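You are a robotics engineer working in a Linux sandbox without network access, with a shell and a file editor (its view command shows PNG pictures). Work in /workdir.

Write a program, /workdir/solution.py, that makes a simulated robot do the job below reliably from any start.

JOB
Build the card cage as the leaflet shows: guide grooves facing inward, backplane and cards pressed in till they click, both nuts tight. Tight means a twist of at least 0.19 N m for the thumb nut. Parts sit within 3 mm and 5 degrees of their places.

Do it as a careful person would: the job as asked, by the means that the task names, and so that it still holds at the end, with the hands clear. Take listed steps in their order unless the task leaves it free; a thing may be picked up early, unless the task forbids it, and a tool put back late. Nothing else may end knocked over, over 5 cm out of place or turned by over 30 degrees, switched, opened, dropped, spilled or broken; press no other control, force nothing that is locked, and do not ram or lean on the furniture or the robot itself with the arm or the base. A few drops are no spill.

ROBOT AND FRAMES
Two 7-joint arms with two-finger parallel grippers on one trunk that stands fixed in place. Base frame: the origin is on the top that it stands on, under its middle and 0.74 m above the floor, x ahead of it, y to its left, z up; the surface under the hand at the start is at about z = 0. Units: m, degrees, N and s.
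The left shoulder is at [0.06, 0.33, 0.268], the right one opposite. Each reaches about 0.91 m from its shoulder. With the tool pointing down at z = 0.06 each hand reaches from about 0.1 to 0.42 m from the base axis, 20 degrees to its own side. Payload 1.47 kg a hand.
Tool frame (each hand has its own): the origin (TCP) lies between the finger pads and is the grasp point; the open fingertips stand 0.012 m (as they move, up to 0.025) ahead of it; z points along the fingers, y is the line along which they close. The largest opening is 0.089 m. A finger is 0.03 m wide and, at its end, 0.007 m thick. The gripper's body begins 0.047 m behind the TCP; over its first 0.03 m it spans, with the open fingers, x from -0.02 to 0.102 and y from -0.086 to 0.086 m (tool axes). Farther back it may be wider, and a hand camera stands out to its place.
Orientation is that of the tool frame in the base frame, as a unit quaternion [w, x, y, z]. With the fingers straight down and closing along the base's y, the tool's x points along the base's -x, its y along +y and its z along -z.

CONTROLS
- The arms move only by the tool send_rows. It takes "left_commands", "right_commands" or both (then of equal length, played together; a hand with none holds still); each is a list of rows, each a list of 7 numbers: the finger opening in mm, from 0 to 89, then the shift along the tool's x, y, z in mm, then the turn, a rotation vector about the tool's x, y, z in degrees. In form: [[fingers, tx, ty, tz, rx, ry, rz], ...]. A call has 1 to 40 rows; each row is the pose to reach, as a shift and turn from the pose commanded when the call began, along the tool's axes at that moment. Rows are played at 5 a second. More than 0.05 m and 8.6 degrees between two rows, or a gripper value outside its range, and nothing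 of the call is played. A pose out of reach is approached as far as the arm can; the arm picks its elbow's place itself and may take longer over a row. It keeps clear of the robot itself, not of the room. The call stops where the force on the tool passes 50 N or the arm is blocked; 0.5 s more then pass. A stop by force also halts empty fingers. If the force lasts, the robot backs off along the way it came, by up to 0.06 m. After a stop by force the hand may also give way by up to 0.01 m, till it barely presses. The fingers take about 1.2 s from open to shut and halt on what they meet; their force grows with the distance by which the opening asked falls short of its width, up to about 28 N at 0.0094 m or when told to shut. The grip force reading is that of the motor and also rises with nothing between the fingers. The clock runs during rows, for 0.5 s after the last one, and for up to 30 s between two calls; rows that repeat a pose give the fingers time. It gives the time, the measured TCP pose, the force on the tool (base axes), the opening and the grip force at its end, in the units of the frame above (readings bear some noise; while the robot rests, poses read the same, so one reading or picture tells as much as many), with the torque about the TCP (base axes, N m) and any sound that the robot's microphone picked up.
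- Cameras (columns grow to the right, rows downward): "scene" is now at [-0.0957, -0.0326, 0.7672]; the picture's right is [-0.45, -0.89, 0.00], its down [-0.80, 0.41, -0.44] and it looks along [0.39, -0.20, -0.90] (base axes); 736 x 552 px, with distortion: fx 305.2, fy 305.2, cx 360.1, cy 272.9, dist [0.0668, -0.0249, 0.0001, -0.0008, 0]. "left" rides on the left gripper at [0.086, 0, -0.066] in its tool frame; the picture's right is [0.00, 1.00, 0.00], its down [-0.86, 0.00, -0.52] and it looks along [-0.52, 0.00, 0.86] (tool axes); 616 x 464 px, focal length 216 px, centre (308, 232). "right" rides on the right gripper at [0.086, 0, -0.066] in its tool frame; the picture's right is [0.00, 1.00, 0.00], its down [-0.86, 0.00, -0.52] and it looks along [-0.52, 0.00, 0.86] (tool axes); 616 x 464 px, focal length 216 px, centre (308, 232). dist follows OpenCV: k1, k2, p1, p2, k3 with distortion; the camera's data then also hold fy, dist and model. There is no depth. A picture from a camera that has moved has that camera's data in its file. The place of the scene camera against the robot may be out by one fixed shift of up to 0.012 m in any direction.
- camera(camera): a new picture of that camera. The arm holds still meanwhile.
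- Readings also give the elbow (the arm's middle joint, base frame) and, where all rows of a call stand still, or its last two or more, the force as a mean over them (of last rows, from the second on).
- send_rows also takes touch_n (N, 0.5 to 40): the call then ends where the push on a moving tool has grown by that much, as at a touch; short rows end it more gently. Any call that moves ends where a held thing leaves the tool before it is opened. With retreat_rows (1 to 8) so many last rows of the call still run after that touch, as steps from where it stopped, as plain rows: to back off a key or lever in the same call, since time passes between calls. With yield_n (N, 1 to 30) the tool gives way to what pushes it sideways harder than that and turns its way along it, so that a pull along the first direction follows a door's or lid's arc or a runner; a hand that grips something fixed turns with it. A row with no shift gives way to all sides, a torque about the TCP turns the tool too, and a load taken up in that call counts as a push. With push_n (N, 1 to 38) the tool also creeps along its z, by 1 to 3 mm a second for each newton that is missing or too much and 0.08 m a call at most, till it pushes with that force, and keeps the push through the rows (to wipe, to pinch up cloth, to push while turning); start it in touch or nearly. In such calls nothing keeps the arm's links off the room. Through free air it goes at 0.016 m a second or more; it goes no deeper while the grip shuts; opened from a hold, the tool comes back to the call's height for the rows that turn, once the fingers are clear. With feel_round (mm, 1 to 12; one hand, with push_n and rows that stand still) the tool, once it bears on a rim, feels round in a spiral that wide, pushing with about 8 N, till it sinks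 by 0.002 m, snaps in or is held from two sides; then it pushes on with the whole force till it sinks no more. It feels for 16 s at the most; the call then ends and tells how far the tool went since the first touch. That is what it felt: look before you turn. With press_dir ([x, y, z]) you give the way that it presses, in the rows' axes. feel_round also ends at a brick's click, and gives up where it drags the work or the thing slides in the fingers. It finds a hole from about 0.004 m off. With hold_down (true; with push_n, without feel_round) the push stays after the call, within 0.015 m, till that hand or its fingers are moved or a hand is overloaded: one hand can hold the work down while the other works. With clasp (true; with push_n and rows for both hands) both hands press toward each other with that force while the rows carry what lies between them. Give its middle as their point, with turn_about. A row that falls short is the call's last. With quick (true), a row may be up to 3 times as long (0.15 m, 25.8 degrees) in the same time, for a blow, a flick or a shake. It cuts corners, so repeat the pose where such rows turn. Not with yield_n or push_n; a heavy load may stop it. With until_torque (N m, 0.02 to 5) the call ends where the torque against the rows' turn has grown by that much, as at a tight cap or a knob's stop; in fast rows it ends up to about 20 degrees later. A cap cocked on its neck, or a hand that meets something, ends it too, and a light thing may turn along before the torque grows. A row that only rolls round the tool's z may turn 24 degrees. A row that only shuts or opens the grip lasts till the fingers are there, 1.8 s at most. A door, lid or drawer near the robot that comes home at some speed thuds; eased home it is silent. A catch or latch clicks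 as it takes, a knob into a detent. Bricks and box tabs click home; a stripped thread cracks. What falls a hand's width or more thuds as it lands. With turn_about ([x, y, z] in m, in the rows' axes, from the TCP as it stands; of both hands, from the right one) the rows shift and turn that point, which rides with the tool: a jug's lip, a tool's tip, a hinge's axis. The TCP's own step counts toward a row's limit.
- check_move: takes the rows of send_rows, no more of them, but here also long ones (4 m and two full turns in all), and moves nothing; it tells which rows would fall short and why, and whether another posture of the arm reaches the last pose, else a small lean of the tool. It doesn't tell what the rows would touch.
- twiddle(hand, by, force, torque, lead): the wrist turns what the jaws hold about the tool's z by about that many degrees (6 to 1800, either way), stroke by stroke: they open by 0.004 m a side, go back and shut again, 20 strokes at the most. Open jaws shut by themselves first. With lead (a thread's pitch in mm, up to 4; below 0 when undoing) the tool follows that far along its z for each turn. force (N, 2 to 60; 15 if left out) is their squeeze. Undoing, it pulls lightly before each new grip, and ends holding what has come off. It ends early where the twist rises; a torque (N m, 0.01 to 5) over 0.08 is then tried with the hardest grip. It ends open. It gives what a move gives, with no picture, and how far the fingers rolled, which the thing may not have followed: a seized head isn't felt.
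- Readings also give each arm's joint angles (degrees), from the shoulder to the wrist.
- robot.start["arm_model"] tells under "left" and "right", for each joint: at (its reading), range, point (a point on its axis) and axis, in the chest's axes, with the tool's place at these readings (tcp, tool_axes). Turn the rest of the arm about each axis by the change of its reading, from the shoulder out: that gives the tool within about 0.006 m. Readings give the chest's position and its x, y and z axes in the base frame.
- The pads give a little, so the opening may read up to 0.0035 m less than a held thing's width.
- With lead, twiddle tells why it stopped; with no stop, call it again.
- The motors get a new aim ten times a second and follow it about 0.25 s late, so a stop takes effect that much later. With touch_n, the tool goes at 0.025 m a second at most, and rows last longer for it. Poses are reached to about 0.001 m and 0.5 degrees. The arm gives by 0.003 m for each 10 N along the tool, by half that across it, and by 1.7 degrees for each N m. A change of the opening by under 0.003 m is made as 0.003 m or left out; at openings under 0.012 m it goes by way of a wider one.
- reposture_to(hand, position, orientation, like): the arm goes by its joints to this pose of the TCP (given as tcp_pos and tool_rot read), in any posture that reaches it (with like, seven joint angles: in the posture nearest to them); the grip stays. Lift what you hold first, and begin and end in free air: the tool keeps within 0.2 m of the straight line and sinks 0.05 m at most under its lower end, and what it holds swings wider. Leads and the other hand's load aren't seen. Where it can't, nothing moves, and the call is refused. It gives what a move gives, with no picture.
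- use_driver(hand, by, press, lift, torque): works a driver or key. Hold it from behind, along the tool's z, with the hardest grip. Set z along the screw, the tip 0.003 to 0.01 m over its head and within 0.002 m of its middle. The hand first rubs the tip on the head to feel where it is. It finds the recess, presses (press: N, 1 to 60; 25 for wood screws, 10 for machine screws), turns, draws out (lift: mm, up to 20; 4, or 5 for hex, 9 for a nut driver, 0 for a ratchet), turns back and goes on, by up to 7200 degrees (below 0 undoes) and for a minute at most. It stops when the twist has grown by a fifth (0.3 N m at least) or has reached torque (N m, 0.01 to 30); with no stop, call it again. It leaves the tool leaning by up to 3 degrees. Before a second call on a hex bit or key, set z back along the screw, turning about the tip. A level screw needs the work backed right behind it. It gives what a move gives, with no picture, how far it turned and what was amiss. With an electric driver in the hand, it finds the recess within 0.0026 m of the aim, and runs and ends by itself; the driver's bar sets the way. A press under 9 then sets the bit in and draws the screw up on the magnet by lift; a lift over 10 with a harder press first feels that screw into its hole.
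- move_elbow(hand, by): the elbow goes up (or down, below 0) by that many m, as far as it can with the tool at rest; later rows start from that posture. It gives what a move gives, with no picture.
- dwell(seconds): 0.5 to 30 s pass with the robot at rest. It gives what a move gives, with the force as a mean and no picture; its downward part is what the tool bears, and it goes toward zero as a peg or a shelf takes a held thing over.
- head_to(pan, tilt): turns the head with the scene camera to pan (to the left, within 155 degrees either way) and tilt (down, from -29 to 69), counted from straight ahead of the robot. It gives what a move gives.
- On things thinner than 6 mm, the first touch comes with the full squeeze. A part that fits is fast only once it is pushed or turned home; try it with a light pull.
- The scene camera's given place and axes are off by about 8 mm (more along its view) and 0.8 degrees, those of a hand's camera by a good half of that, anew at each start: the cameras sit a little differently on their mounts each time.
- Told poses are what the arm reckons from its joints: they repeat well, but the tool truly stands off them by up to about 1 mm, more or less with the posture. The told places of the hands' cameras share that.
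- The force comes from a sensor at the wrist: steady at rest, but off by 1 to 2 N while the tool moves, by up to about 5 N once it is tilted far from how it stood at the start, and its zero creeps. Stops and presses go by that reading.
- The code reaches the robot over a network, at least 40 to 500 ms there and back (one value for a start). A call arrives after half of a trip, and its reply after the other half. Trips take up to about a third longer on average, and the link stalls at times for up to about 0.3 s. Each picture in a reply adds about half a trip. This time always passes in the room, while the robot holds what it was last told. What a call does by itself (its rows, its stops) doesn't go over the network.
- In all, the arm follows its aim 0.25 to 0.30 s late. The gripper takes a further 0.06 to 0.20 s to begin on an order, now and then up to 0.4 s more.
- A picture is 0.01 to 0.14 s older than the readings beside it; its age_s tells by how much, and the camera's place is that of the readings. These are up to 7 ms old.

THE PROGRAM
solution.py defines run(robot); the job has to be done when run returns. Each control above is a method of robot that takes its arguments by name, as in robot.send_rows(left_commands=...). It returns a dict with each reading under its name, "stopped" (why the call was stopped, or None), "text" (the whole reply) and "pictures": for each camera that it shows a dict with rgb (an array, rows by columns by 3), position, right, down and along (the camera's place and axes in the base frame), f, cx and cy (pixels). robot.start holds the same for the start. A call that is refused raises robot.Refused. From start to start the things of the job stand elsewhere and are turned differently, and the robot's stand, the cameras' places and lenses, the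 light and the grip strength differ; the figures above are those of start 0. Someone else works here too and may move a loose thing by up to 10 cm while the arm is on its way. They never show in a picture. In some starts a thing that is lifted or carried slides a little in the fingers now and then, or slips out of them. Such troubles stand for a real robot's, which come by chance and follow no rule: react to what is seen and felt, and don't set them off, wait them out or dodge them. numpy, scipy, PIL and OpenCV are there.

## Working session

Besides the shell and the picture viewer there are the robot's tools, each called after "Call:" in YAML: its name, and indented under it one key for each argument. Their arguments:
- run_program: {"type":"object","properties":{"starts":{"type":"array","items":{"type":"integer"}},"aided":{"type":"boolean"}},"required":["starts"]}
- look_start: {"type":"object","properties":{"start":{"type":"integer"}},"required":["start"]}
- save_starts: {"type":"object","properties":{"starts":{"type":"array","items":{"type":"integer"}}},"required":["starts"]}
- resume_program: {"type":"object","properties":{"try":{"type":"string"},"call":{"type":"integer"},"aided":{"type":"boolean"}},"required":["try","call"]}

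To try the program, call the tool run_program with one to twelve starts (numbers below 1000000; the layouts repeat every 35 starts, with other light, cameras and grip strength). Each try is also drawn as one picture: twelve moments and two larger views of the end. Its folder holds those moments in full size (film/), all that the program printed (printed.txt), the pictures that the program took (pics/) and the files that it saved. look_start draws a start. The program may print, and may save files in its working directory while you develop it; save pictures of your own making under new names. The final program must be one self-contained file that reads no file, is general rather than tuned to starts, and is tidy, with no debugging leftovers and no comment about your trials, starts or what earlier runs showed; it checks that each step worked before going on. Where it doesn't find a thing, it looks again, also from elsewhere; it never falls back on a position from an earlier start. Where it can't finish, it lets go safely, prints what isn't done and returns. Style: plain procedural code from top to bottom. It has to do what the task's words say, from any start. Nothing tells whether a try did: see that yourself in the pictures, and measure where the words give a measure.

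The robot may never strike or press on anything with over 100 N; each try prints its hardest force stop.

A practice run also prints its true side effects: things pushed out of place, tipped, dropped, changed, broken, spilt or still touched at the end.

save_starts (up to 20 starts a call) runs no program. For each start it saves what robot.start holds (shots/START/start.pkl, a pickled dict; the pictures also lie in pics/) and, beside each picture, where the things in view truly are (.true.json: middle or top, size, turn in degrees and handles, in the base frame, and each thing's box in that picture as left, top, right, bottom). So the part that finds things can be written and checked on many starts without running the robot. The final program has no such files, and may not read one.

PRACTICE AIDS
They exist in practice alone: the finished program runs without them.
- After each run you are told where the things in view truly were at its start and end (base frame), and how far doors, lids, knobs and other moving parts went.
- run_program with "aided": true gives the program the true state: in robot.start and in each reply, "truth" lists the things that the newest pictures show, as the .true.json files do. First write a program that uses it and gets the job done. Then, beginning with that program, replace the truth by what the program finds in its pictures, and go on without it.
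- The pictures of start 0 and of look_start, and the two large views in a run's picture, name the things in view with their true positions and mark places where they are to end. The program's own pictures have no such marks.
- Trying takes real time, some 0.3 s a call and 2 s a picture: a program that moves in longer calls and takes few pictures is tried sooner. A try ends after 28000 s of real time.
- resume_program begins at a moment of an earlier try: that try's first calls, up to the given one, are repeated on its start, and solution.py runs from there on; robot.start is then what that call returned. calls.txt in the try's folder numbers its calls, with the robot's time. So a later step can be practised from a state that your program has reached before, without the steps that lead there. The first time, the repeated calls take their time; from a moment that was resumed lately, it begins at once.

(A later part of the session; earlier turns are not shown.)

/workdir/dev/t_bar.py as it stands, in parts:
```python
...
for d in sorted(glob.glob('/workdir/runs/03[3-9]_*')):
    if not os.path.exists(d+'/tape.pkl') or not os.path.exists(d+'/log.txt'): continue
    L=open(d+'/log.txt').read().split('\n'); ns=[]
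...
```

```bash
cd /workdir && for d in runs/03[0-9]_* ; do n=$(basename $d); if [ -f $d/log.txt ]; then grep -H -E "LOST|FOUND" $d/log.txt | sed "s|runs/||; s|/log.txt||" | cut -c1-130; fi; done; for d in runs/035_*; do echo $d; cat $d/printed.txt | head -5; done
```

```text
030_start55:FOUND first nut [371.36  30.91   2.1   -0.07  -0.01  79.7 ] TRUE-EST [-1.1  1.2 -2.1] yaw -154.7 tilt 0
030_start58:LOST bar [ 215.13 -234.16   97.63    0.25    0.01 -175.54]
030_start58:FOUND bar [ 216.43 -234.01    0.55   -0.35    0.13 -175.4 ] TRUE-EST [ 0.5 -0.1 -0.5] yaw -179.6 tilt 0
030_start58:LOST bar [ 215.53 -234.06  150.47   -0.06   -0.09    4.46]
030_start58:FOUND bar [ 213.5  -230.37    0.33    0.09    0.15    6.35] TRUE-EST [-0.6 -0.6 -0.3] yaw -0.3 tilt 0
030_start60:LOST backplane [201.28 366.45 107.55   0.1   -0.27 -69.98]
030_start60:FOUND backplane [201.68 366.36  -0.7    0.12  -0.08 -69.69] TRUE-EST [-0.5  0.5  1.2] yaw -0.3 tilt 0
030_start67:LOST bar [ 182.81 -168.76  107.85   -0.22    0.04  160.3 ]
030_start67:FOUND bar [ 181.65 -168.14   -0.73   -0.17    0.13  -19.61] TRUE-EST [0.9 1.5 0.7] yaw 179.6 tilt 0
030_start68:LOST guide 3 [361.65 381.9  150.72   0.16  -0.21  99.64]
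030_start68:FOUND guide 3 [ -49.32 -207.2     6.35   90.02   -0.04   -0.03] TRUE-EST [ 391.1   46.5 -376.5] yaw 125.0 tilt 0
030_start68:FOUND guide 3 [ -49.23 -196.58    6.26   90.     -0.09   -0.08] TRUE-EST [ 390.6   46.7 -366.3] yaw 125.1 tilt 0
030_start68:FOUND guide 3 [ 794.53 -398.25    7.     69.37   69.22  -69.38] TRUE-EST [ -46.  -453.7 -566.2] yaw -144.9 tilt 0
030_start68:FOUND guide 3 [ 794.2  -369.54    6.98   69.04   69.43  -69.05] TRUE-EST [ -46.  -449.5 -541. ] yaw -145.3 tilt 0
030_start68:FOUND guide 3 [ 795.65 -396.65    5.97   90.     -0.07   -0.08] TRUE-EST [-454.5   47.  -564.9] yaw 125.1 tilt 0
030_start70:LOST bar [ 144.88 -572.95  151.15    0.09    0.34   16.1 ]
030_start70:FOUND bar [ 123.76 -580.46   -0.5     0.22   -0.01 -165.3 ] TRUE-EST [-0.4 -0.4  0.5] yaw 0.3 tilt 0
031_start1:LOST guide 1 [332.42 355.93 149.98  -0.04  -0.2   72.28]
031_start1:FOUND guide 1 [336.8  380.78   0.26  -0.07  -0.02  77.46] TRUE-EST [ 0.2 -0.2 -0.3] yaw -1.5 tilt 0
031_start1:LOST guide 3 [336.03 427.48 149.34  -0.18   0.01  74.71]
031_start1:FOUND guide 3 [ 294.78  419.97    6.58  -42.4   100.25 -100.12] TRUE-EST [ 0.5  0.6 -0. ] yaw -0.1 tilt 90
031_start1:FOUND guide 3 [220.63 -15.23   6.28 -89.98  -0.11   0.13] TRUE-EST [-0.5  0.3 -0.8] yaw -0.2 tilt 90
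031_start1:FOUND guide 3 [220.54 -15.14   6.53 -90.03  -0.04   0.14] TRUE-EST [-0.5  0.5 -0.9] yaw -0.2 tilt 90
031_start1:FOUND guide 3 [220.45 -15.06   6.6  -90.04  -0.09  -0.01] TRUE-EST [-0.4  0.6 -0.9] yaw 0.0 tilt 90
031_start1:LOST guide 5 [ 372.77  464.04  149.45    0.09    0.1  -105.87]
031_start1:LOST guide 8 [ 341.88  317.31  149.66   -0.1     0.1  -108.53]
031_start1:FOUND guide 8 [366.34 350.47   6.38 -58.72  83.57 -83.65] TRUE-EST [0.4 0.4 0.4] yaw -0.2 tilt 90
031_start1:LOST bar [ 289.7  -245.92  150.65   -0.18    0.18   88.85]
031_start1:LOST first nut [215.62 127.19 149.56  -0.08   0.08  18.55]
031_start1:FOUND first nut [162.58 106.31  -3.83   0.     0.01  86.02] 
031_start2:LOST guide 1 [ 315.18 -206.02  150.16    3.55    3.67   77.18]
031_start2:FOUND guide 1 [ 309.41 -180.44    6.63  124.38    6.   -124.52] TRUE-EST [-0.3  0.3  0.6] yaw -96.5 tilt 90
031_start2:FOUND guide 1 [ 311.38   -1.1     6.69 -100.8    41.6   100.89] TRUE-EST [-0.2  0.2  0.2] yaw -96.0 tilt 90
031_start2:FOUND guide 1 [279.87  -0.14  -0.08   0.03  -0.02 -89.65] TRUE-EST [-0.2  0.2  0.1] yaw -0.3 tilt 0
031_start2:LOST guide 3 [ 316.27 -161.71  149.86   -2.9     3.17   78.65]
031_start2:FOUND guide 3 [ 322.37 -172.37    6.9   113.6    25.06 -113.46] TRUE-EST [-0.2  0.3 -0.4] yaw -96.9 tilt 90
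031_start2:FOUND guide 3 [ 280.82    0.89    6.58  100.89   41.75 -101.11] TRUE-EST [-0.4  0.2 -0.4] yaw -96.7 tilt 90
031_start2:FOUND guide 3 [279.66  -0.2   -0.57  -0.12  -0.22  92.5 ] TRUE-EST [0.3 0.5 0.6] yaw -1.5 tilt 0
031_start2:LOST guide 5 [ 378.32  -85.41  149.85    0.21   -0.01 -105.74]
031_start2:FOUND guide 5 [ 391.03  -65.39    4.02    0.25    0.31 -108.13] TRUE-EST [ 0.3  0.1 -0. ] yaw 2.1 tilt 0
031_start2:FOUND guide 5 [382.79 -67.32  12.96 -72.6   72.37 -66.97] TRUE-EST [-0.2  0.5  0.4] yaw -0.2 tilt 94
031_start2:FOUND guide 5 [ 279.96   -1.1    -0.21    0.03    0.07 -179.91] TRUE-EST [-0.1 -0.1  0.2] yaw -0.1 tilt 0
031_start2:LOST guide 8 [ 357.53 -214.39  149.8    -0.02    0.21 -109.34]
031_start2:FOUND guide 8 [ 384.8  -161.68   24.01  -84.77  -35.11   34.25] TRUE-EST [0.1 0.1 0.2] yaw 0.2 tilt 90
031_start2:FOUND guide 8 [279.32  -0.93  -0.12   0.06  -0.02 179.72] TRUE-EST [0.4 0.1 0.1] yaw 0.3 tilt 0
031_start2:LOST bar [ 143.86 -599.36  149.69    0.1    -0.08   74.26]
031_start2:FOUND bar [ 142.25 -656.99   -0.35    0.06    0.14   84.5 ] TRUE-EST [-0.   0.3  0.4] yaw 179.5 tilt 0
031_start2:LOST first nut [ 404.44 -595.06  149.85   -0.28    0.07   43.48]
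031_start2:FOUND first nut [ 445.91 -800.08   12.51   75.84   57.98   57.95] TRUE-EST [1.  0.5 0.1] yaw -1.8 tilt 90
031_start23:FOUND backplane [ 148.54  166.96   -0.38    0.17   -0.24 -158.59] TRUE-EST [0.8 0.7 0.9] yaw -0.4 tilt 0
031_start23:LOST guide 1 [345.71 178.25 150.03   0.33  -0.05  75.18]
031_start23:FOUND guide 1 [382.03 195.44  10.25 -72.39  67.26  72.35] TRUE-EST [-0.8 -0.2 -0.3] yaw -88.2 tilt 90
031_start23:LOST guide 3 [347.85 283.72 149.94  -0.15   0.06  77.95]
031_start23:FOUND guide 3 [365.92 258.71   8.96  89.93  -0.16  -0.1 ] TRUE-EST [0.2 1.  0.7] yaw 0.1 tilt 90
031_start23:LOST guide 5 [ 381.36  252.06  150.13    0.06   -0.31 -108.53]
031_start23:FOUND guide 5 [ 375.69  315.31    9.82   -8.34 -110.45  135.88] TRUE-EST [-0.9 -0.1  0.5] yaw -0.9 tilt 78
031_start23:LOST guide 8 [392.42 209.08 149.93  -0.17  -0.2  -99.4 ]
031_start23:FOUND guide 8 [423.83 193.51   6.86  43.38  82.25 -43.39] TRUE-EST [-0.2 -0.4  1.2] yaw -96.3 tilt 90
031_start23:FOUND guide 8 [129.47  89.16   6.57 -35.32  84.81  35.22] TRUE-EST [-0.4  0.1 -0.6] yaw -96.0 tilt 90
031_start23:FOUND guide 8 [190.54   0.39  -0.36  -0.09  -0.09  89.9 ] TRUE-EST [-0.4  0.5  0.4] yaw 0.1 tilt 0
031_start23:LOST bar [ 243.72 -171.34  149.98   -0.      0.08   -7.22]
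031_start23:FOUND bar [ 224.73 -207.85   -0.61   -0.06   -0.16   -0.05] TRUE-EST [-0.7 -0.2  0.6] yaw 0.0 tilt 0
031_start23:LOST first nut [ 155.35 -200.93  149.96   -4.57    1.27  139.76]
031_start31:LOST guide 1 [ 298.68 -158.09  149.9     0.45   -0.03  121.32]
031_start31:FOUND guide 1 [ 305.6  -135.31    7.28   98.32  -44.73   98.43] TRUE-EST [-0.3  0.8  0.1] yaw 96.6 tilt 90
031_start31:FOUND guide 1 [370.13   0.3    0.42   0.05  -0.09  91.36] TRUE-EST [-1.2  0.1 -0.4] yaw -1.4 tilt 0
031_start31:LOST guide 3 [ 254.51 -108.29  149.9    -0.04   -0.01  116.71]
031_start31:FOUND guide 3 [257.67 -91.62   6.99  90.1  -53.03  90.27] TRUE-EST [-0.   0.6  0.8] yaw 96.7 tilt 90
031_start31:FOUND guide 3 [339.87  16.78   7.09 -69.22 -69.12 -69.47] TRUE-EST [-0.2  0.  -0.8] yaw 96.1 tilt 90
031_start31:FOUND guide 3 [339.45  29.01   0.18  -0.05  -0.14  46.69] TRUE-EST [-0.2  0.2 -0.2] yaw -1.7 tilt 0
031_start31:LOST guide 5 [257.75 -39.01 150.37   0.04  -0.15 -57.01]
031_start31:LOST guide 8 [329.16 -79.45 150.4    0.24  -0.08 -58.42]
031_start31:FOUND guide 8 [ 288.32 -143.55    9.8    30.22  110.04  109.9 ] TRUE-EST [-0.   0.3  4.3] yaw 179.7 tilt 90
031_start31:FOUND guide 8 [ 340.9    30.85   -0.38    0.13    0.1  -137.48] TRUE-EST [-0.3 -0.1  0.4] yaw -177.5 tilt 180
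031_start31:LOST bar [ 619.67 -581.2   150.42    0.12    0.06 -136.67]
031_start31:FOUND bar [ 625.27 -585.61    0.15    0.1    -0.11 -133.43] TRUE-EST [ 1.1 -0.6 -0.1] yaw 179.4 tilt 0
031_start31:LOST first nut [ 468.15 -464.78  149.62   -0.23   -0.03  -42.1 ]
031_start31:FOUND first nut [ 498.02 -477.32    0.39   -0.     -0.03  -89.2 ] TRUE-EST [-0.3 -1.  -0.4] yaw -121.8 tilt 0
031_start33:LOST guide 1 [349.   288.61 149.84  -0.1    0.03  74.02]
031_start33:FOUND guide 1 [356.83 340.89   5.7   73.18  62.91  62.91] TRUE-EST [-0.1  0.3  1.7] yaw -0.4 tilt 90
031_start33:LOST guide 3 [348.03 333.14 149.82   0.09   0.24  71.47]
031_start33:FOUND guide 3 [305.92 387.     5.9  -89.67   7.9   -7.94] TRUE-EST [ 1.2 -0.   0.9] yaw 0.1 tilt 90
031_start33:FOUND guide 3 [306.07 387.58   6.04 -89.77   7.94  -8.  ] TRUE-EST [1.1 0.  0.3] yaw 0.2 tilt 90
031_start33:LOST guide 5 [ 389.64  444.96  149.86    0.03    0.35 -101.48]
031_start33:FOUND guide 5 [375.91 476.98   9.75   3.73 125.78 125.38] TRUE-EST [-0.5  0.4  0.1] yaw 0.4 tilt 90
031_start33:FOUND guide 5 [248.74  -0.01  -0.42   0.2    0.15 131.28] TRUE-EST [-0.8  0.6  0.4] yaw 3.7 tilt 0
031_start33:LOST guide 8 [ 380.81  316.82  149.89   -0.13   -0.09 -112.01]
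031_start33:FOUND guide 8 [374.72 451.06  14.05   6.4   94.82 -10.17] TRUE-EST [-0.8  0.1  1.1] yaw -166.6 tilt 95
031_start33:FOUND guide 8 [249.11 -30.65  -0.42   0.05   0.08 -47.49] TRUE-EST [ 0.9 -1.   0.4] yaw 2.5 tilt 0
031_start33:LOST bar [231.1  -63.92 150.25  -5.91   8.98  48.1 ]
031_start33:FOUND bar [ 187.4  -147.56   -0.05    7.7     3.93 -124.52] TRUE-EST [ 1.2 -0.3  0.2] yaw 179.7 tilt 0
031_start33:LOST first nut [252.43  61.18 150.03  -0.06  -0.17  11.77]
031_start33:FOUND first nut [227.22  25.75  -0.88  -0.07   0.05  89.79] TRUE-EST [122.7 143.7   1.1] yaw 44.2 tilt 0
031_start4:FOUND backplane [153.09 169.85  -0.83  -0.18  -0.09 -94.1 ] TRUE-EST [ 0.9 -0.   1.3] yaw 0.1 tilt 0
031_start4:LOST guide 1 [336.11 274.08 149.96   0.05  -0.14  78.41]
031_start4:FOUND guide 1 [303.83 369.83   7.17  86.6   15.63  26.66] TRUE-EST [ 0.5  0.5 -0.2] yaw -33.4 tilt 93
031_start4:LOST guide 3 [338.74 340.39 149.48   0.14  -0.2   69.72]
031_start4:FOUND guide 3 [302.51 369.21   7.21  89.54  11.9   11.8 ] TRUE-EST [-0.2 -0.1  0.7] yaw 1.0 tilt 90
031_start4:LOST guide 5 [ 378.86  379.46  149.51   -0.2    -0.17 -108.64]
031_start4:FOUND guide 5 [ 308.76  444.65    5.68  -36.75 -105.04  104.94] TRUE-EST [-0.1 -0.4 -1. ] yaw 0.6 tilt 90
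031_start4:FOUND guide 5 [ 219.93   13.78    5.74    0.05  127.28 -127.23] TRUE-EST [-1.1 -0.3 -0.2] yaw -0.1 tilt 90
031_start4:LOST guide 8 [ 370.39  274.45  149.95    0.1     0.09 -102.17]
031_start4:FOUND guide 8 [381.42 337.42  27.2   62.92 103.06  85.75] TRUE-EST [0.5 1.  0.5] yaw 179.5 tilt 103
031_start4:FOUND guide 8 [157.48 -22.76  -0.77   0.09  -0.47 172.29] TRUE-EST [-0.5 -0.1  0.8] yaw 5.7 tilt 0
031_start4:FOUND guide 8 [ 157.75  -23.19   -0.63    0.06    0.12 -179.93] TRUE-EST [-0.3 -0.3  0.6] yaw -2.1 tilt 0
031_start4:LOST bar [ 125.9  -125.84  150.21   -0.13    0.02 -167.25]
031_start4:FOUND bar [ 115.24 -134.77   -0.12    0.15   -0.06 -160.24] TRUE-EST [0.3 0.1 0.1] yaw 0.2 tilt 0
031_start4:LOST first nut [ 341.94 -221.43  149.96    0.36   -0.01   77.03]
031_start4:FOUND first nut [ 343.79 -240.03   -0.35   -0.02   -0.01   -1.15] TRUE-EST [-128.1   16.4    0.4] yaw -101.8 tilt 0
032_start1:LOST guide 1 [331.93 357.05 150.27   0.05  -0.09  72.64]
032_start1:FOUND guide 1 [334.95 369.72   5.87  45.12 -52.27  72.95] TRUE-EST [-0.1  0.4 -0.4] yaw -0.2 tilt 64
032_start1:FOUND guide 1 [ 250.18    0.4     0.32   -0.13   -0.06 -136.13] TRUE-EST [ 0.5  0.2 -0.3] yaw 1.1 tilt 0
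032_start1:LOST guide 3 [335.45 427.52 150.05  -0.17  -0.01  74.83]
032_start1:FOUND guide 3 [325.02 488.29   7.41 -97.88  45.14  97.65] TRUE-EST [ 0.3  0.1 -0.9] yaw -96.3 tilt 90
032_start1:FOUND guide 3 [250.46   3.1   -0.04  -0.16   0.04  91.87] TRUE-EST [-0.2  0.4  0. ] yaw 0.1 tilt 0
032_start1:LOST guide 5 [ 373.12  463.7   150.1     0.06   -0.27 -106.21]
032_start1:FOUND guide 5 [ 400.93  514.92   88.    -74.87 -163.66   -0.26] TRUE-EST [-0.1  0.  -4. ] yaw 67.8 tilt 0
032_start1:LOST guide 5 [ 408.48  349.09  149.86   -0.01    0.01 -122.16]
032_start1:FOUND guide 5 [ 407.08  390.01   -0.06    0.12    0.02 -107.3 ] TRUE-EST [-0.  -0.   0.1] yaw -0.7 tilt 0
032_start1:FOUND guide 8 [ 372.75  497.5    14.78 -131.98    1.29 -120.66] TRUE-EST [ 0.1  0.7 -0.6] yaw 178.3 tilt 95
032_start1:LOST bar [ 294.98 -114.68  150.09   -0.07   -0.1    70.77]
032_start1:FOUND bar [ 290.82 -164.43   -0.5    -0.04    0.08   75.72] TRUE-EST [-0.8  0.7  0.5] yaw -179.7 tilt 0
032_start1:LOST first nut [215.69 126.7  149.44  -0.18   0.07  18.48]
032_start1:FOUND first nut [  96.69   52.73   13.79 -177.3   -30.97   -0.01] TRUE-EST [-0.3 43.2 -0.2] yaw 133.0 tilt 0
032_start12:LOST guide 1 [322.83 -15.92 149.82   0.22  -0.1   76.45]
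032_start12:FOUND guide 1 [326.86   7.88   7.19 -84.11  58.24  84.18] TRUE-EST [0.2 0.4 0.1] yaw -96.6 tilt 90
032_start12:LOST guide 3 [333.45  68.21 149.92  -0.09  -0.21  77.6 ]
032_start12:FOUND guide 3 [327.18  88.29   6.03 -81.43 -45.62  45.6 ] TRUE-EST [-0.  -0.  -0.4] yaw 0.4 tilt 90
032_start12:FOUND guide 3 [459.22  28.9    6.31 -84.93  35.13 -35.22] TRUE-EST [-0.2  0.3 -0.2] yaw 0.1 tilt 90
032_start12:FOUND guide 3 [250.21   0.23  -0.33   0.01  -0.02   0.43] TRUE-EST [-0.2  0.8  0.3] yaw -0.4 tilt 0
032_start12:LOST guide 5 [ 390.25  133.18  150.51    0.12    0.04 -101.14]
032_start23:LOST guide 1 [345.84 177.81 150.06   0.05   0.02  75.52]
032_start31:FOUND backplane [ 166.51 -139.97    0.56   -0.      0.14 -104.58] TRUE-EST [ 1.1 -0.2 -0.1] yaw -0.4 tilt 0
032_start31:LOST guide 1 [ 298.42 -158.77  149.77    0.25   -0.1   121.21]
032_start31:FOUND guide 1 [ 298.28 -126.26    0.23    0.1     0.19  126.91] TRUE-EST [-0.4  0.8 -0.2] yaw -0.9 tilt 0
032_start31:LOST guide 3 [ 254.62 -108.09  149.67    0.19   -0.19  116.82]
032_start31:FOUND guide 3 [249.45 -86.56   0.26  -0.08  -0.09 131.14] TRUE-EST [-0.1  0.6 -0.3] yaw -1.1 tilt 0
032_start31:LOST guide 5 [257.45 -39.1  150.07   0.04  -0.02 -56.65]
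032_start31:FOUND guide 5 [301.07 -15.19   5.25   2.45   8.26 -44.79] TRUE-EST [ 0.5 -0.6  0.3] yaw -0.1 tilt 8
032_start31:FOUND guide 8 [207.78  34.61  11.58  28.03  86.77 -27.01] TRUE-EST [ 0.5 -0.1  0.4] yaw -97.5 tilt 90
032_start31:LOST bar [ 637.3  -591.75  149.71    0.06   -0.03   40.97]
032_start31:FOUND bar [ 655.23 -601.72    0.18    0.13   -0.15 -131.66] TRUE-EST [ 1.  -0.7 -0.2] yaw 179.7 tilt 0
032_start31:LOST first nut [ 467.81 -465.17  150.47    0.14    0.06  -40.61]
032_start31:FOUND first nut [ 503.14 -478.15   -0.06   -0.02   -0.06 -100.18] TRUE-EST [ 0.1 -1.1  0.1] yaw -106.8 tilt 0
032_start33:LOST guide 1 [348.84 289.31 149.77   0.21   0.05  73.9 ]
032_start33:FOUND guide 1 [368.36 321.71   5.9  -70.68  67.16 -67.07] TRUE-EST [ 0.  -0.1  0.7] yaw 0.0 tilt 90
032_start33:LOST guide 3 [348.74 333.06 149.96  -0.13   0.03  71.81]
032_start33:FOUND guide 3 [366.08 372.94  10.73  53.04 -68.63  58.71] TRUE-EST [ 0.3 -0.8 -1.1] yaw -35.0 tilt 82
032_start33:LOST guide 5 [ 389.73  444.21  150.24   -0.07    0.09 -101.82]
032_start33:FOUND guide 5 [470.36 488.63   6.53 -79.82  61.78  79.8 ] TRUE-EST [-0.5 -0.6 -0.4] yaw -96.5 tilt 90
032_start33:FOUND guide 5 [276.73  -4.61   6.57  35.37 -84.87  35.34] TRUE-EST [ 0.4 -1.   0.6] yaw 96.8 tilt 90
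032_start33:FOUND guide 5 [221.4   30.38  -0.64  -0.02   0.04  44.63] TRUE-EST [ 0.1 -0.7  0.6] yaw 1.4 tilt 0
032_start33:FOUND guide 7 [366.1  373.15  11.16  82.54 -10.24 -15.44] TRUE-EST [ 1.   0.5 -1. ] yaw 53.9 tilt 82
032_start33:FOUND guide 8 [368.13 321.33   6.03 -70.85  67.03 -66.87] TRUE-EST [-0.2 -0.1  0.9] yaw -0.2 tilt 90
032_start33:FOUND guide 8 [ 97.73  28.34   5.6  -84.93  35.2  -35.25] TRUE-EST [ 1.1 -0.4 -0.9] yaw 0.1 tilt 90
032_start33:FOUND guide 8 [ 249.97   -0.86   -0.23   -0.11    0.11 -178.45] TRUE-EST [0.  0.1 0.2] yaw -0.5 tilt 0
032_start33:LOST guide 8 [280.17  63.   150.21  -0.01   0.16 159.64]
032_start33:FOUND guide 8 [268.69  41.67  -0.78   0.07   0.02 173.39] TRUE-EST [-0.4  0.6  0.8] yaw -2.4 tilt 0
032_start33:LOST bar [ 230.83  -64.61  150.86  -11.4    -7.25 -131.49]
032_start33:FOUND bar [ 213.41 -110.41    7.06   94.22   48.89  -94.28] TRUE-EST [-0.9 -1.   0.3] yaw -179.9 tilt 90
032_start33:FOUND bar [ 218.23 -104.9     0.8     0.1    -0.26 -125.6 ] TRUE-EST [-0.  -1.5  1.2] yaw 179.6 tilt 1
032_start33:LOST first nut [253.07  60.36 149.4    0.09  -0.21 -48.27]
032_start33:FOUND first nut [207.08  80.52  -0.79  -0.05  -0.01  -1.16] TRUE-EST [-124.4   66.     0.9] yaw 135.2 tilt 0
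032_start4:LOST guide 1 [336.65 274.19 149.78   0.12  -0.06  78.41]
032_start4:FOUND guide 1 [374.98 360.14  10.69 -68.79  69.33  69.13] TRUE-EST [-0.1 -0.7 -0.1] yaw -83.6 tilt 90
032_start4:LOST guide 3 [338.43 340.4  149.72   0.07   0.22  69.49]
032_start4:FOUND guide 3 [228.22 312.39   6.78 -14.3   89.18  14.33] TRUE-EST [-0.2 -0.5  0.9] yaw 83.7 tilt 90
032_start4:LOST guide 5 [ 378.75  379.34  149.89   -0.22   -0.37 -108.75]
032_start4:FOUND guide 5 [230.73 378.24   5.42  67.14  72.45  72.48] TRUE-EST [0.4 0.6 0.4] yaw -0.3 tilt 90
032_start4:FOUND guide 5 [ 233.88 -119.67    5.93   69.44  -69.05  -69.11] TRUE-EST [ 0.1  0.1 -0.1] yaw -0.2 tilt 90
032_start4:FOUND guide 5 [219.66   0.72  -0.71  -0.07   0.06 178.68] TRUE-EST [-0.4  0.7  0.7] yaw 1.3 tilt 0
032_start4:FOUND guide 7 [228.45 312.56   6.97 -14.26  89.21  14.26] TRUE-EST [-0.1 -0.5  0.6] yaw 83.8 tilt 90
032_start4:FOUND guide 7 [ 220.44   -0.38   86.95 -127.06 -127.29   -0.05] TRUE-EST [ 0.3  0.6 -1. ] yaw 115.7 tilt 180
032_start4:FOUND guide 8 [374.57 359.68  10.69 -70.36 -68.06 -68.9 ] TRUE-EST [0.3 0.9 0.3] yaw 95.5 tilt 90
032_start4:LOST bar [ 146.51 -100.71  150.13    0.01   -0.33 -166.35]
032_start4:FOUND bar [ 115.53 -133.98   -0.02   -0.03   -0.06   24.18] TRUE-EST [ 0.4 -0.2  0. ] yaw 179.8 tilt 0
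032_start4:LOST first nut [ 341.49 -222.88  149.6     0.1    -0.04 -162.5 ]
032_start4:FOUND first nut [ 360.77 -258.95   13.89  128.04  126.48   -0.05] TRUE-EST [  36.2 -145.2   -0.1] yaw -1.0 tilt 0
033_start1:LOST first nut [206.46 114.26 149.7   -0.12   0.01  17.57]
033_start1:FOUND first nut [189.31  93.     0.06  -0.03   0.01  -0.27] TRUE-EST [-77.9 -81.4  -0.1] yaw 95.3 tilt 0
033_start1:LOST first nut [ 229.65  145.19  149.48    0.25   -0.13 -167.91]
033_start1:FOUND first nut [214.81 124.56   0.18  -0.02  -0.01  88.84] TRUE-EST [-114.6  101.5   -0.2] yaw 6.2 tilt 0
033_start1:LOST second nut [ 134.46   38.71  150.11   -4.82   -4.76 -100.08]
033_start1:FOUND second nut [ 97.87 205.02  -0.81  -0.    -0.   -79.87] TRUE-EST [-1.1 -0.7  0.8] yaw -0.1 tilt 180
033_start1:LOST second nut [  97.26  202.65   87.32   -0.08   -0.55 -169.61]
033_start1:FOUND second nut [ 98.18 204.94  -0.66   0.     0.   -54.56] TRUE-EST [-1.   0.5  0.7] yaw -25.4 tilt 180
033_start1:LOST second nut [130.69 210.27 150.22  -0.2    5.38  -9.44]
033_start1:FOUND second nut [138.85 211.05  13.8  171.37  55.06   0.02] TRUE-EST [ 0.1  0.1 -0.2] yaw 138.4 tilt 180
033_start12:FOUND backplane [237.23  74.28  -0.28   0.01   0.04 120.12] TRUE-EST [-0.1  0.3  0.8] yaw -0.1 tilt 0
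033_start12:LOST first nut [ 204.77 -305.52  149.83   -3.54    2.14  109.64]
033_start12:FOUND first nut [ 110.68 -251.08   -0.65    0.     -0.01   54.44] TRUE-EST [-0.9  1.4  0.6] yaw 1.6 tilt 180
033_start12:LOST second nut [ 127.54 -460.28  149.68   -0.5     1.62   20.6 ]
033_start12:FOUND second nut [ 193.56 -441.08   13.49 -127.44 -127.1     0.03] TRUE-EST [189.9 -85.1  -0.5] yaw -67.0 tilt 180
033_start12:FOUND second nut [306.19 261.69  12.17  28.75 111.01 110.96] TRUE-EST [ -76.6   -5.4 -550.9] yaw -94.9 tilt 180
033_start12:LOST second nut [ 278.64    9.62  149.39   -0.05   -0.03 -135.9 ]
033_start12:FOUND second nut [ 291.33   80.74   -0.11   -0.04   -0.05 -145.78] TRUE-EST [337.3 171.8  -0.2] yaw -158.2 tilt 180
033_start23:LOST first nut [ 167.04 -187.23  149.76   -5.03    1.81  138.47]
033_start23:FOUND first nut [ 102.66 -188.65   13.86 -127.7   126.84   -0.  ] TRUE-EST [ 170.1 -400.2   -0.1] yaw -161.4 tilt 0
033_start23:FOUND first nut [229.36 151.44  12.2   76.11 -57.42 -57.4 ] TRUE-EST [ 563.3   -5.2 -131.8] yaw -118.9 tilt 0
033_start23:LOST first nut [220.22 120.25 149.06   0.03   0.1  -30.1 ]
033_start23:FOUND first nut [ 184.77  135.47   13.25 -127.7   126.85   -0.01] TRUE-EST [ 493.6 -315.9   -0.7] yaw -108.2 tilt 0
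033_start23:FOUND first nut [232.26 151.64  11.9   74.67 -60.16 -60.14] TRUE-EST [ 553.8   -5.  -164.4] yaw -115.3 tilt 0
033_start23:LOST first nut [232.57 109.67 149.52   0.     0.   140.57]
033_start23:FOUND first nut [222.64 118.51  -0.56   0.02   0.01  33.24] TRUE-EST [ -24.8 -551.1    0.8] yaw 133.8 tilt 0
033_start23:LOST second nut [ 487.   -316.88  149.91   -0.1    -0.1  -101.59]
033_start23:FOUND second nut [ 504.28 -354.96   -0.39   -0.08   -0.03  -90.3 ] TRUE-EST [ 0.  -0.3  0.4] yaw -113.7 tilt 0
033_start23:LOST second nut [ 496.62 -337.45  149.9     0.21    0.19   79.22]
033_start23:FOUND second nut [ 501.98 -345.64   -0.36    0.05    0.09  178.22] TRUE-EST [ 0.  -0.6  0.4] yaw -18.2 tilt 0
033_start4:LOST first nut [ 340.86 -216.94  149.54    0.04    0.17   18.3 ]
033_start4:FOUND first nut [ 301.95 -283.8     0.07   -0.02   -0.     34.45] TRUE-EST [-35.3 100.4  -0. ] yaw -137.5 tilt 0
033_start4:LOST first nut [ 302.36 -262.63  149.8    -0.12    0.07   81.62]
033_start4:FOUND first nut [ 302.06 -271.42    0.21   -0.06    0.     90.  ] TRUE-EST [50.4 86.  -0.1] yaw 167.0 tilt 0
033_start4:LOST second nut [ 220.39 -206.17  149.44   -2.72   -0.19  170.37]
033_start4:FOUND second nut [ 291.35 -218.91   12.66   71.05   66.54   66.49] TRUE-EST [-0.7  0.3 -0.3] yaw -179.3 tilt 90
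034_start58:LOST bar [ 215.42 -234.61  151.07    0.     -0.01    4.3 ]
034_start58:FOUND bar [ 215.35 -235.24    0.08   -0.02    0.1  -175.62] TRUE-EST [ 0.4  0.7 -0.1] yaw 179.6 tilt 0
034_start70:LOST guide 1 [348.85 -65.28 149.92  -0.08   0.1   90.  ]
034_start70:LOST red card [ 344.82 -522.43   84.87   -0.2    -0.16  -89.89]
034_start75:LOST first nut [387.6  -79.71 150.07   0.03  -0.11  30.1 ]
034_start75:FOUND first nut [ 347.7  -102.91   13.63  179.91    1.1    -0.09] TRUE-EST [ 0.3  0.1 -0.4] yaw -88.9 tilt 180
034_start75:FOUND first nut [193.65   9.91  12.42  87.96 -22.57 -22.56] TRUE-EST [-0.3  0.6 -0.1] yaw -1.2 tilt 90
034_start81:FOUND second nut [ 449.   -253.1    -0.62   -0.07    0.04   -1.87] TRUE-EST [1.  0.1 0.6] yaw -169.1 tilt 0
034_start82:LOST green card [ 345.6  -334.82  112.61   -0.07   -0.11  -90.11]
036_start83:FOUND backplane [141.8  515.86   0.3   -0.07  -0.13  84.24] TRUE-EST [-0.9  0.7  0.2] yaw -0.2 tilt 0
036_start87:LOST blue card [ 127.02  -79.36  113.26    0.26    0.09 -135.03]
036_start87:LOST blue card [ 125.82  -80.69  122.52    2.17    0.52 -135.17]
036_start87:LOST bar [    0.     0. -5000.     0.     0.     0.]
036_start87:FOUND bar [  13.4   166.46   -0.76    0.03   -0.   -145.21] TRUE-EST [-0.4 -6.5  0.8] yaw -179.8 tilt 0
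036_start87:FOUND bar [  9.58 171.82  -1.27  -0.05  -0.03  34.64] TRUE-EST [ 0.5 -0.1  1.3] yaw 0.4 tilt 0
036_start91:LOST red card [345.16 -22.6  104.2   -0.03   0.03 -89.54]
036_start91:LOST yellow card [345.26  21.92 123.2    0.16   0.02 -90.23]
037_start100:LOST backplane [ 151.61 -197.26  150.51    0.02   -0.07  142.3 ]
037_start100:FOUND backplane [ 159.53 -198.32    0.17    0.04   -0.17  141.79] TRUE-EST [0.  0.8 0.3] yaw 0.2 tilt 0
037_start101:FOUND backplane [ 112.59 -147.49   -0.25    0.11   -0.07 -108.46] TRUE-EST [-0.6  0.2  0.7] yaw 0.5 tilt 0
037_start122:FOUND first nut [ -33.71 -176.77   -0.27   -0.03    0.01 -129.04] TRUE-EST [ 0.4 -0.1  0.3] yaw -11.0 tilt 0
037_start96:FOUND backplane [  56.51 -118.07   -0.09    0.08   -0.36 -147.86] TRUE-EST [-0.4  0.2  0.6] yaw -0.1 tilt 0
037_start98:FOUND backplane [ 211.77  539.16    0.19    0.18    0.26 -173.61] TRUE-EST [0.8 0.1 0.3] yaw -0.4 tilt 0
038_start110:FOUND first nut [ 392.85 -154.63   -0.37   -0.05   -0.08 -169.32] TRUE-EST [-0.1  0.4  0.4] yaw -168.7 tilt 0
038_start114:LOST red card [ 346.24 -122.13  103.13   -0.19   -0.17  -89.89]
038_start114:FOUND bar [  66.84   21.01   -0.75   -0.05    0.01 -176.81] TRUE-EST [ 0.8 -1.   0.8] yaw 179.8 tilt 0
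038_start114:LOST first nut [ 184.89 -228.1   150.83   -0.05    0.03  119.89]
038_start114:FOUND first nut [ 182.51 -228.43   -0.42   -0.01   -0.01   -0.43] TRUE-EST [125.2 -89.6   0.4] yaw 68.4 tilt 0
039_start117:FOUND backplane [128.5   70.71   0.19  -0.07  -0.16 123.85] TRUE-EST [-0.  -0.6  0.3] yaw 0.2 tilt 0
039_start118:LOST green card [323.72 237.13 142.16  -0.23  -0.07 136.41]
039_start118:LOST green card [    0.     0. -5000.     0.     0.     0.]
039_start118:LOST green card [    0.     0. -5000.     0.     0.     0.]
039_start118:LOST green card [    0.     0. -5000.     0.     0.     0.]
039_start118:LOST green card [    0.     0. -5000.     0.     0.     0.]
039_start118:LOST green card [    0.     0. -5000.     0.     0.     0.]
039_start119:LOST bar [176.88 132.42 148.    -0.15  -0.11 -28.25]
039_start119:FOUND bar [177.3  131.26  -0.38  -0.21   0.06 151.5 ] TRUE-EST [0.1 0.4 0.4] yaw 179.5 tilt 0
runs/035_start83
second nut: the second nut is not where it was
second nut: the second nut is not found
second nut: the second nut is not found
the cage is built
runs/035_start84
second nut: the second nut is not where it was
the cage is built
runs/035_start85
backplane: the left arm does not reach
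backplane: the left arm does not reach
backplane: the left arm does not reach
backplane: the left arm does not reach
the cage is built
runs/035_start86
the cage is built
runs/035_start87
bar: the left arm does not reach
bar: reposture_to was refused: it found no way there; nothing moved
bar: the left arm does not reach
bar: reposture_to was refused: it found no way there; nothing moved
bar: the left arm does not reach
runs/035_start88
the cage is built
runs/035_start89
the cage is built
runs/035_start90
the cage is built
runs/035_start91
blue card: stopped (left hand): the held thing left the tool; the commanded pose is now the measured one
blue card: the blue card is not found
blue card: the blue card is not found
blue card: the blue card is not found
blue card: the blue card is not found
runs/035_start92
red card: stopped in row 6 (left hand): the held thing left the tool; the commanded pose is now the measured one
second nut: the second nut is not where it was
the cage is built
runs/035_start93
the cage is built
runs/035_start94
red card: stopped in row 5 (left hand): the held thing left the tool; the commanded pose is now the measured one
the cage is built
```

```bash
cd /workdir && cat src/g_plan.py
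```

```text
# ---------------------------------------------------------------- choosing grips and ways
# For each kind of part, where it can be held: the place of the fingertips (x, y, z), the heading of the hand,
# the part's width there, and what speaks against that grip.

HOLDS = {'backplane': [(x, y, 3.6, 90, 12.2, 2 if abs(x) < 40 else 45) for x, (y, _) in zip(SLOTS, CONNECTORS)],
         'guide': [(0, 0, 67, 90, 14, 0), (0, 0, 67, 0, 12, 12)],
         'card': [(0, 0, 83.6, 90, 12.6, 0), (0, 0, 83.6, 0, 33.5, 25)],
         'bar': [(0, y, 3.5, 90, 16, abs(y) / 2) for y in (0, -40, 40, -82, 82)],
         'nut': [(0, 0, 3, 90, 24.8, 0)]}
LEANS = (0, -10, 10, -20, 20, -30, 30, -45, -55)
# For a part that lies on its side: the point (along the part, above the mat) for the edge of slanting fingertips,
# and the places along the part for upright fingers.
LYING_HOLDS = {'guide': (70, 7, (44, 14, 74)), 'card': (85.5, 16.5, (99,)), 'nut': (4, 12.5, (9,))}
CLEARANCE = 14.0
CRUISE = 150.0
BERTH = {'trunk': 4, 'mast': 4, 'leaflet': 10, 'sheet': 10}


def kind(name):
    return next(word for word in name.split() if word in HOLDS)


def load_of(hand):
    return next((name for name in things if things[name]['base'] == hand), None)


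def obstacles(*ignored):
    """All that a hand must keep clear of."""
    parts = [blocks(pose(), box(0, 0, -50, 0, 4000, 4000)[None])]
    for name in things:
        if name not in ignored and 'column' not in name:
            frames, halves = solids([name])
            parts.append((frames, halves + BERTH.get(name, 0)))
    return joined(parts)


def hand_blocks(gap, name=None, grip=None):
    """The gripper, with some room round all but its pads, and the part in that grip, in the tool frame."""
    frames, halves = blocks(pose(), gripper_boxes(gap))
    parts = [(frames, halves + np.array([5, 5, 3, 0, 2, 2, 0, 2, 2])[:, None])]
    return joined(parts + ([blocks(inv(grip), things[name]['shape']['boxes'])] if name else []))


def raised(T, hand_parts, floor=CRUISE):
    """The pose lifted till all of the hand and its load is above the floor."""
    frames = T @ hand_parts[0]
    lowest = (frames[:, 2, 3] - (abs(frames[:, 2, :3]) * hand_parts[1]).sum(1)).min()
    return moved(T, (0, 0, max(floor - lowest, 0)))


def meets_robot(hand, T, parts):
    """Whether the hand comes too near a column, the other arm's being bulkier on top, or the forearm near the mast."""
    frames, heights, wrist = T @ parts[0], np.arange(0, 340, 12.0), carry(T, (0, 0, -200))
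    if any(x < 30 and abs(y) < 45 for x, y, _ in np.linspace(SHOULDER[hand], wrist, 12)):
        return True
    for side in HANDS:
        if np.linalg.norm(wrist[:2] - SHOULDER[side][:2]) < (130 if side == hand else 200):
            return True
        axis = np.c_[np.tile(SHOULDER[side][:2], (len(heights), 1)), heights]
        inside = np.einsum('nki,nij->nkj', axis - frames[:, None, :3, 3], frames[:, :3, :3])
        distance = np.linalg.norm(np.maximum(abs(inside) - parts[1][:, None], 0), axis=2)
        if (distance < np.where((heights > 150) & (side != hand), 118, 72)).any():
            return True
    return False


def strain(hand, T, gap, room, name=None, grip=None):
    """How hard it is for the arm to come straight down to the pose: very where it fell short, infinite where it can't."""
    if T[2, 2] > -0.45:
        return np.inf
    gripper, loaded = hand_blocks(gap), hand_blocks(gap, name, grip)
    top, worst = raised(T, loaded), 0.0
    for share in (0, 1, 0.25, 0.5, 0.75):
        U = moved(T, share * (top[:3, 3] - T[:3, 3]))
        joints = posture(hand, U)
        if joints is None or meets_robot(hand, U, gripper):
            return np.inf
        if joints[3] > 165 and (abs(joints[4]) > 50 or joints[5] < 5):  # the hand would fold up against the arm
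            return np.inf
        if overlap((U @ gripper[0], gripper[1]), room, 0.8 + 6 * (share == 1)):
            return np.inf
        distance = bearing(hand, U)[0]
        cramp = abs(joints[2]) / 3 + abs(joints[6]) / 30 + max(joints[3] - 172, 0) * abs(joints[4]) / 6
        worst = max(worst, cramp + max(270 - distance, distance - 560, 0) / 10)
    return worst + 100 * sum(side == hand and np.linalg.norm((U - T)[:2, 3]) < 25 and U[:3, 2] @ T[:3, 2] > 0.995
                             for side, U in state['unreached'])


def is_upright(name):
    return bool(where(name)[2, 2] > 0.5)


def is_lying(name):
    return bool(abs(where(name)[2, 2]) <= 0.5)


def upturn(name):
    """The turn that stands the part on its head, in the same room."""
    return pose(z=things[name]['shape']['boxes'][:, 1, 2].max(), rx=180)


def grips_of(name):
    """The tool poses in the part's frame by which it can be held: (cost, pose, width), the easiest first."""
    grips, stand = [], pose() if is_upright(name) else upturn(name)
    for x, y, z, heading, width, cost in HOLDS[kind(name)]:
        for lean in LEANS:
            for turn in (0, 180):
                G = downward(x, y, 0, heading + turn, lean) @ pose(np.clip(-0.3 * lean, -9, 9), 0, -fingertip(width))
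                corners = carry(G, [(side * 15, 0, fingertip(width)) for side in (1, -1)])
                grips.append((cost + abs(lean), stand @ moved(G, (0, 0, z - corners[:, 2].min())), width))
    return sorted(grips, key=lambda grip: grip[0])


def lying_grips(name):
    """The same for a part that lies on its side: slanting from its top end, to turn it upright, or from above."""
    T, (along, height, places), grips = where(name), LYING_HOLDS[kind(name)], []
    ground = where('spot' if things[name]['base'] == 'spot' else None)
    U = inv(ground) @ T
    ground = ground @ pose(*U[:2, 3], 0, rz=np.degrees(np.arctan2(U[1, 2], U[0, 2])))
    width = next(width for *_, heading, width, _ in HOLDS[kind(name)] if abs((T @ pose(rz=heading))[2, 1]) < 0.5)
    for cost, heading, lean in ((0, 0, -60), (0, 0, -45), (15, 180, 30)):
        G = ground @ downward(along, 0, height, heading, lean)
        grips.append((cost, G @ pose((1.5 - height + 15 * abs(G[2, 0])) / G[2, 0], 0, -fingertip(width))))
    grips += [(20, ground @ downward(x, 0, 2.5 + fingertip(width), heading)) for x in places for heading in (0, 180)]
    return [(cost, inv(T) @ G, width) for cost, G in grips]


def alike(name, T):
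    """The poses in which the part lies just as at T."""
    if abs(T[2, 2]) <= 0.5:
        return [T]
    return [T @ pose(rz=turn) for turn in range(0, 360, max(things[name]['symmetry'], 30))]


def plan(name, goals, lift=0.0):
    """The easiest way to bring the part to one of the goals; its cost is infinite if there is none.

    lift is how far above the goal the hand lets go. A grip that was tried before counts as harder.
    """
    room, best = obstacles(name), {'cost': np.inf}
    for number, (cost, grip, width) in enumerate(lying_grips(name) if is_lying(name) else grips_of(name)):
        if cost > best['cost']:
            break
        opening = width + CLEARANCE
        for hand in HANDS:
            take, T = min(((strain(hand, T @ grip, opening, room, name, grip), T) for T in alike(name, where(name))),
                          key=lambda choice: choice[0])
            for goal in goals if take < np.inf else []:
                give = strain(hand, moved(goal @ grip, (0, 0, lift)), opening, room, name, grip)
                total = cost + take + give + 6 * (hand in state['parked']) + 12 * things[name]['tried'].count((hand, number))
                if total < best['cost']:
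                    best = dict(cost=total, hand=hand, start=T, goal=goal, grip=grip, width=width, number=number)
    return best


def is_hemmed_in(name):
    """Whether a loose part can't be picked up any more once the cage is filled."""
    things['filling'] = {'shape': shape([], [box(0, 0, 0, 110, 150, 126)]), 'pose': np.eye(4), 'base': 'cage'}
    cost = plan(name, alike(name, where(name)))['cost']
    del things['filling']
    return cost == np.inf


def mat_about(T, boxes, margin):
    """How surely the first look round showed mat at points under and about the boxes; 0.2 where the kit hid it."""
    axes = np.linspace(boxes[:, 0].min(0) - margin, boxes[:, 1].max(0) + margin, 11).T
    points = carry(T, np.stack(np.meshgrid(*axes), -1).reshape(-1, 3))
    i, j = np.clip(np.rint((points[:, :2] - MAP_CORNER) / CELL).astype(int), 0, np.array(MAP_SIZE) - 1).T
    return state['mat'][j, i]


def is_bare(T, boxes):
    return mat_about(T, boxes, 15).min() > 0.45


def is_open(T):
    """Whether a hand may come down here: by the trunk, or clear of the mat's border and of all that isn't of the kit."""
    return np.linalg.norm(T[:2, 3]) < 260 or (mat_about(T, np.zeros((1, 2, 3)), 110) > 0.12).mean() > 0.85


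def leeway_below(name, lying):
    """How far above the mat the hand may let go of a part that it lays on its side or stands up."""
    if lying == is_lying(name):
        return 0
    return 8 if name in NUTS else 12 * lying


def plan_via(name, rest, onward):
    """A way to a bare spot of the mat, on which the part is to rest in this pose; onward() is the cost from there."""
    before, boxes = dict(things[name]), things[name]['shape']['boxes']
    room, lying = solids(other for other in things if other != name), rest[2, 2] < 0.5
    stops = [pose(x, y, 0, rz=turn) @ rest for x in range(130, 531, 30) for y in range(-540, 541, 30)
             for turn in range(0, 360 if lying else min(things[name]['symmetry'], 180), 45)]
    stops = [T for T in stops if is_bare(T, boxes) and not overlap(blocks(T, boxes), room, 22)]
    stops.sort(key=lambda T: max(bearing(hand, T)[0] for hand in HANDS) + np.linalg.norm(T[:2, 3] - (330, 0)))
    choices, count = [], 300 if lying else 60
    for T in stops[:30] + stops[30::2 * (len(stops) // count // 2) + 1]:
        ends = alike(name, T) + [T @ pose(rz=180)] * (not lying)
        first = plan(name, ends, leeway_below(name, lying))
        if first['cost'] < np.inf:
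            put(name, first['goal'])
            choices.append({**first, 'cost': first['cost'] + onward() + 30, 'relay': True})
            things[name].update(before)
        if sum(choice['cost'] < np.inf for choice in choices) == 3:
            break
    return min(choices + [{'cost': np.inf}], key=lambda choice: choice['cost'])


def plan_relay(name, goals, lift):
    """A way to stand the part on a spot from which it can go on to the goals."""
    return plan_via(name, pose(), lambda: np.inf if is_hemmed_in(name) else plan(name, goals, lift)['cost'])


def plan_turn(name, goals):
    """A way to lay a fallen part on its side so that it can then be stood up or, if it is a card, go to the goals."""
    def onward():
        standing = [pose(*where(name)[:2, 3], rz=turn) for turn in range(0, 360, 45)]
        return plan(name, goals if name in CARDS else standing, leeway_below(name, False))['cost']

    sides = [T @ pose(rz=turn) for T in rests(name)[-1][1][-2:] for turn in (0, 180)]
    for side in [things[name]['pose']] if is_lying(name) else sides:
        if (way := plan_via(name, side, onward))['cost'] < np.inf:
            break
    return way


def plan_roll():
    """How to push the bar at its upper edge with shut fingers: cost, hand, and where the push begins and ends."""
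    room, choices = obstacles('bar'), []
    for side in (0, 180):
        for y, heading in ((y, heading) for y in (0, -35, 35, -70, 70) for heading in (90, -90)):
            push = [where('spot') @ pose(rz=side) @ downward(x, y, 13 + fingertip(0), heading) for x in (-19, 2)]
            choices += [(max(strain(hand, T, 0, room) for T in push) + abs(y) / 2, hand, push) for hand in HANDS]
    return min(choices, key=lambda choice: choice[0])


def plan_shift():
    """How to slide the chassis so far off the arms' columns that a hand can turn the nuts: hand, grip and shift.

    Returns None if there is no need or no way.
    """
    def leeway(T):
        return min(bearing(hand, T @ pose(*stud))[0] for hand in HANDS for stud in STUDS)

    T, others = where('cage'), solids(name for name in things if name not in family('cage'))
    grips = [downward(x, y, 17 + fingertip(18), turn) for x in SLOTS[1:3] for y in (-52, 52) for turn in (0, 180)]
    for length in range(3, 43, 3) if leeway(T) < 150 else ():
        shifts = [carry(pose(rz=direction), (length, 0, 0)) for direction in range(0, 360, 15)]
        choices = [(strain(hand, T @ grip, 32, obstacles()) + strain(hand, moved(T, shift) @ grip, 32, obstacles('cage'))
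                    + 6 * (hand in state['parked']) - grip[1, 3] / 10, hand, grip, shift)
                   for shift in shifts if leeway(moved(T, shift)) > 156 and np.linalg.norm(T[:3, 3] + shift - state['home']) < 43
                   if not overlap(blocks(moved(T, shift), things['cage']['shape']['boxes']), others, 6)
                   for hand in HANDS for grip in grips]
        if any(choice[0] < np.inf for choice in choices):
            return min(choices, key=lambda choice: choice[0])[1:]
    return None


def seats(name):
    """The poses in the cage's frame at which a part may end."""
    if name == 'backplane':
        return [pose(z=14)]
    if name == 'bar':
        return [pose(0, 30, 103, rz=turn) for turn in (90, -90)]
    if name in CARDS:
        return [pose(SLOTS[CARDS.index(name)], 0, 21)]
    if name in NUTS:
        return alike(name, pose(*STUDS[NUTS.index(name)], 115))
    count = sum(things[guide]['base'] == 'cage' for guide in GUIDES if guide != name)
    return [pose(rz=180 * (count // 4)) @ pose(SLOTS[count % 4], 52, 9)]
```

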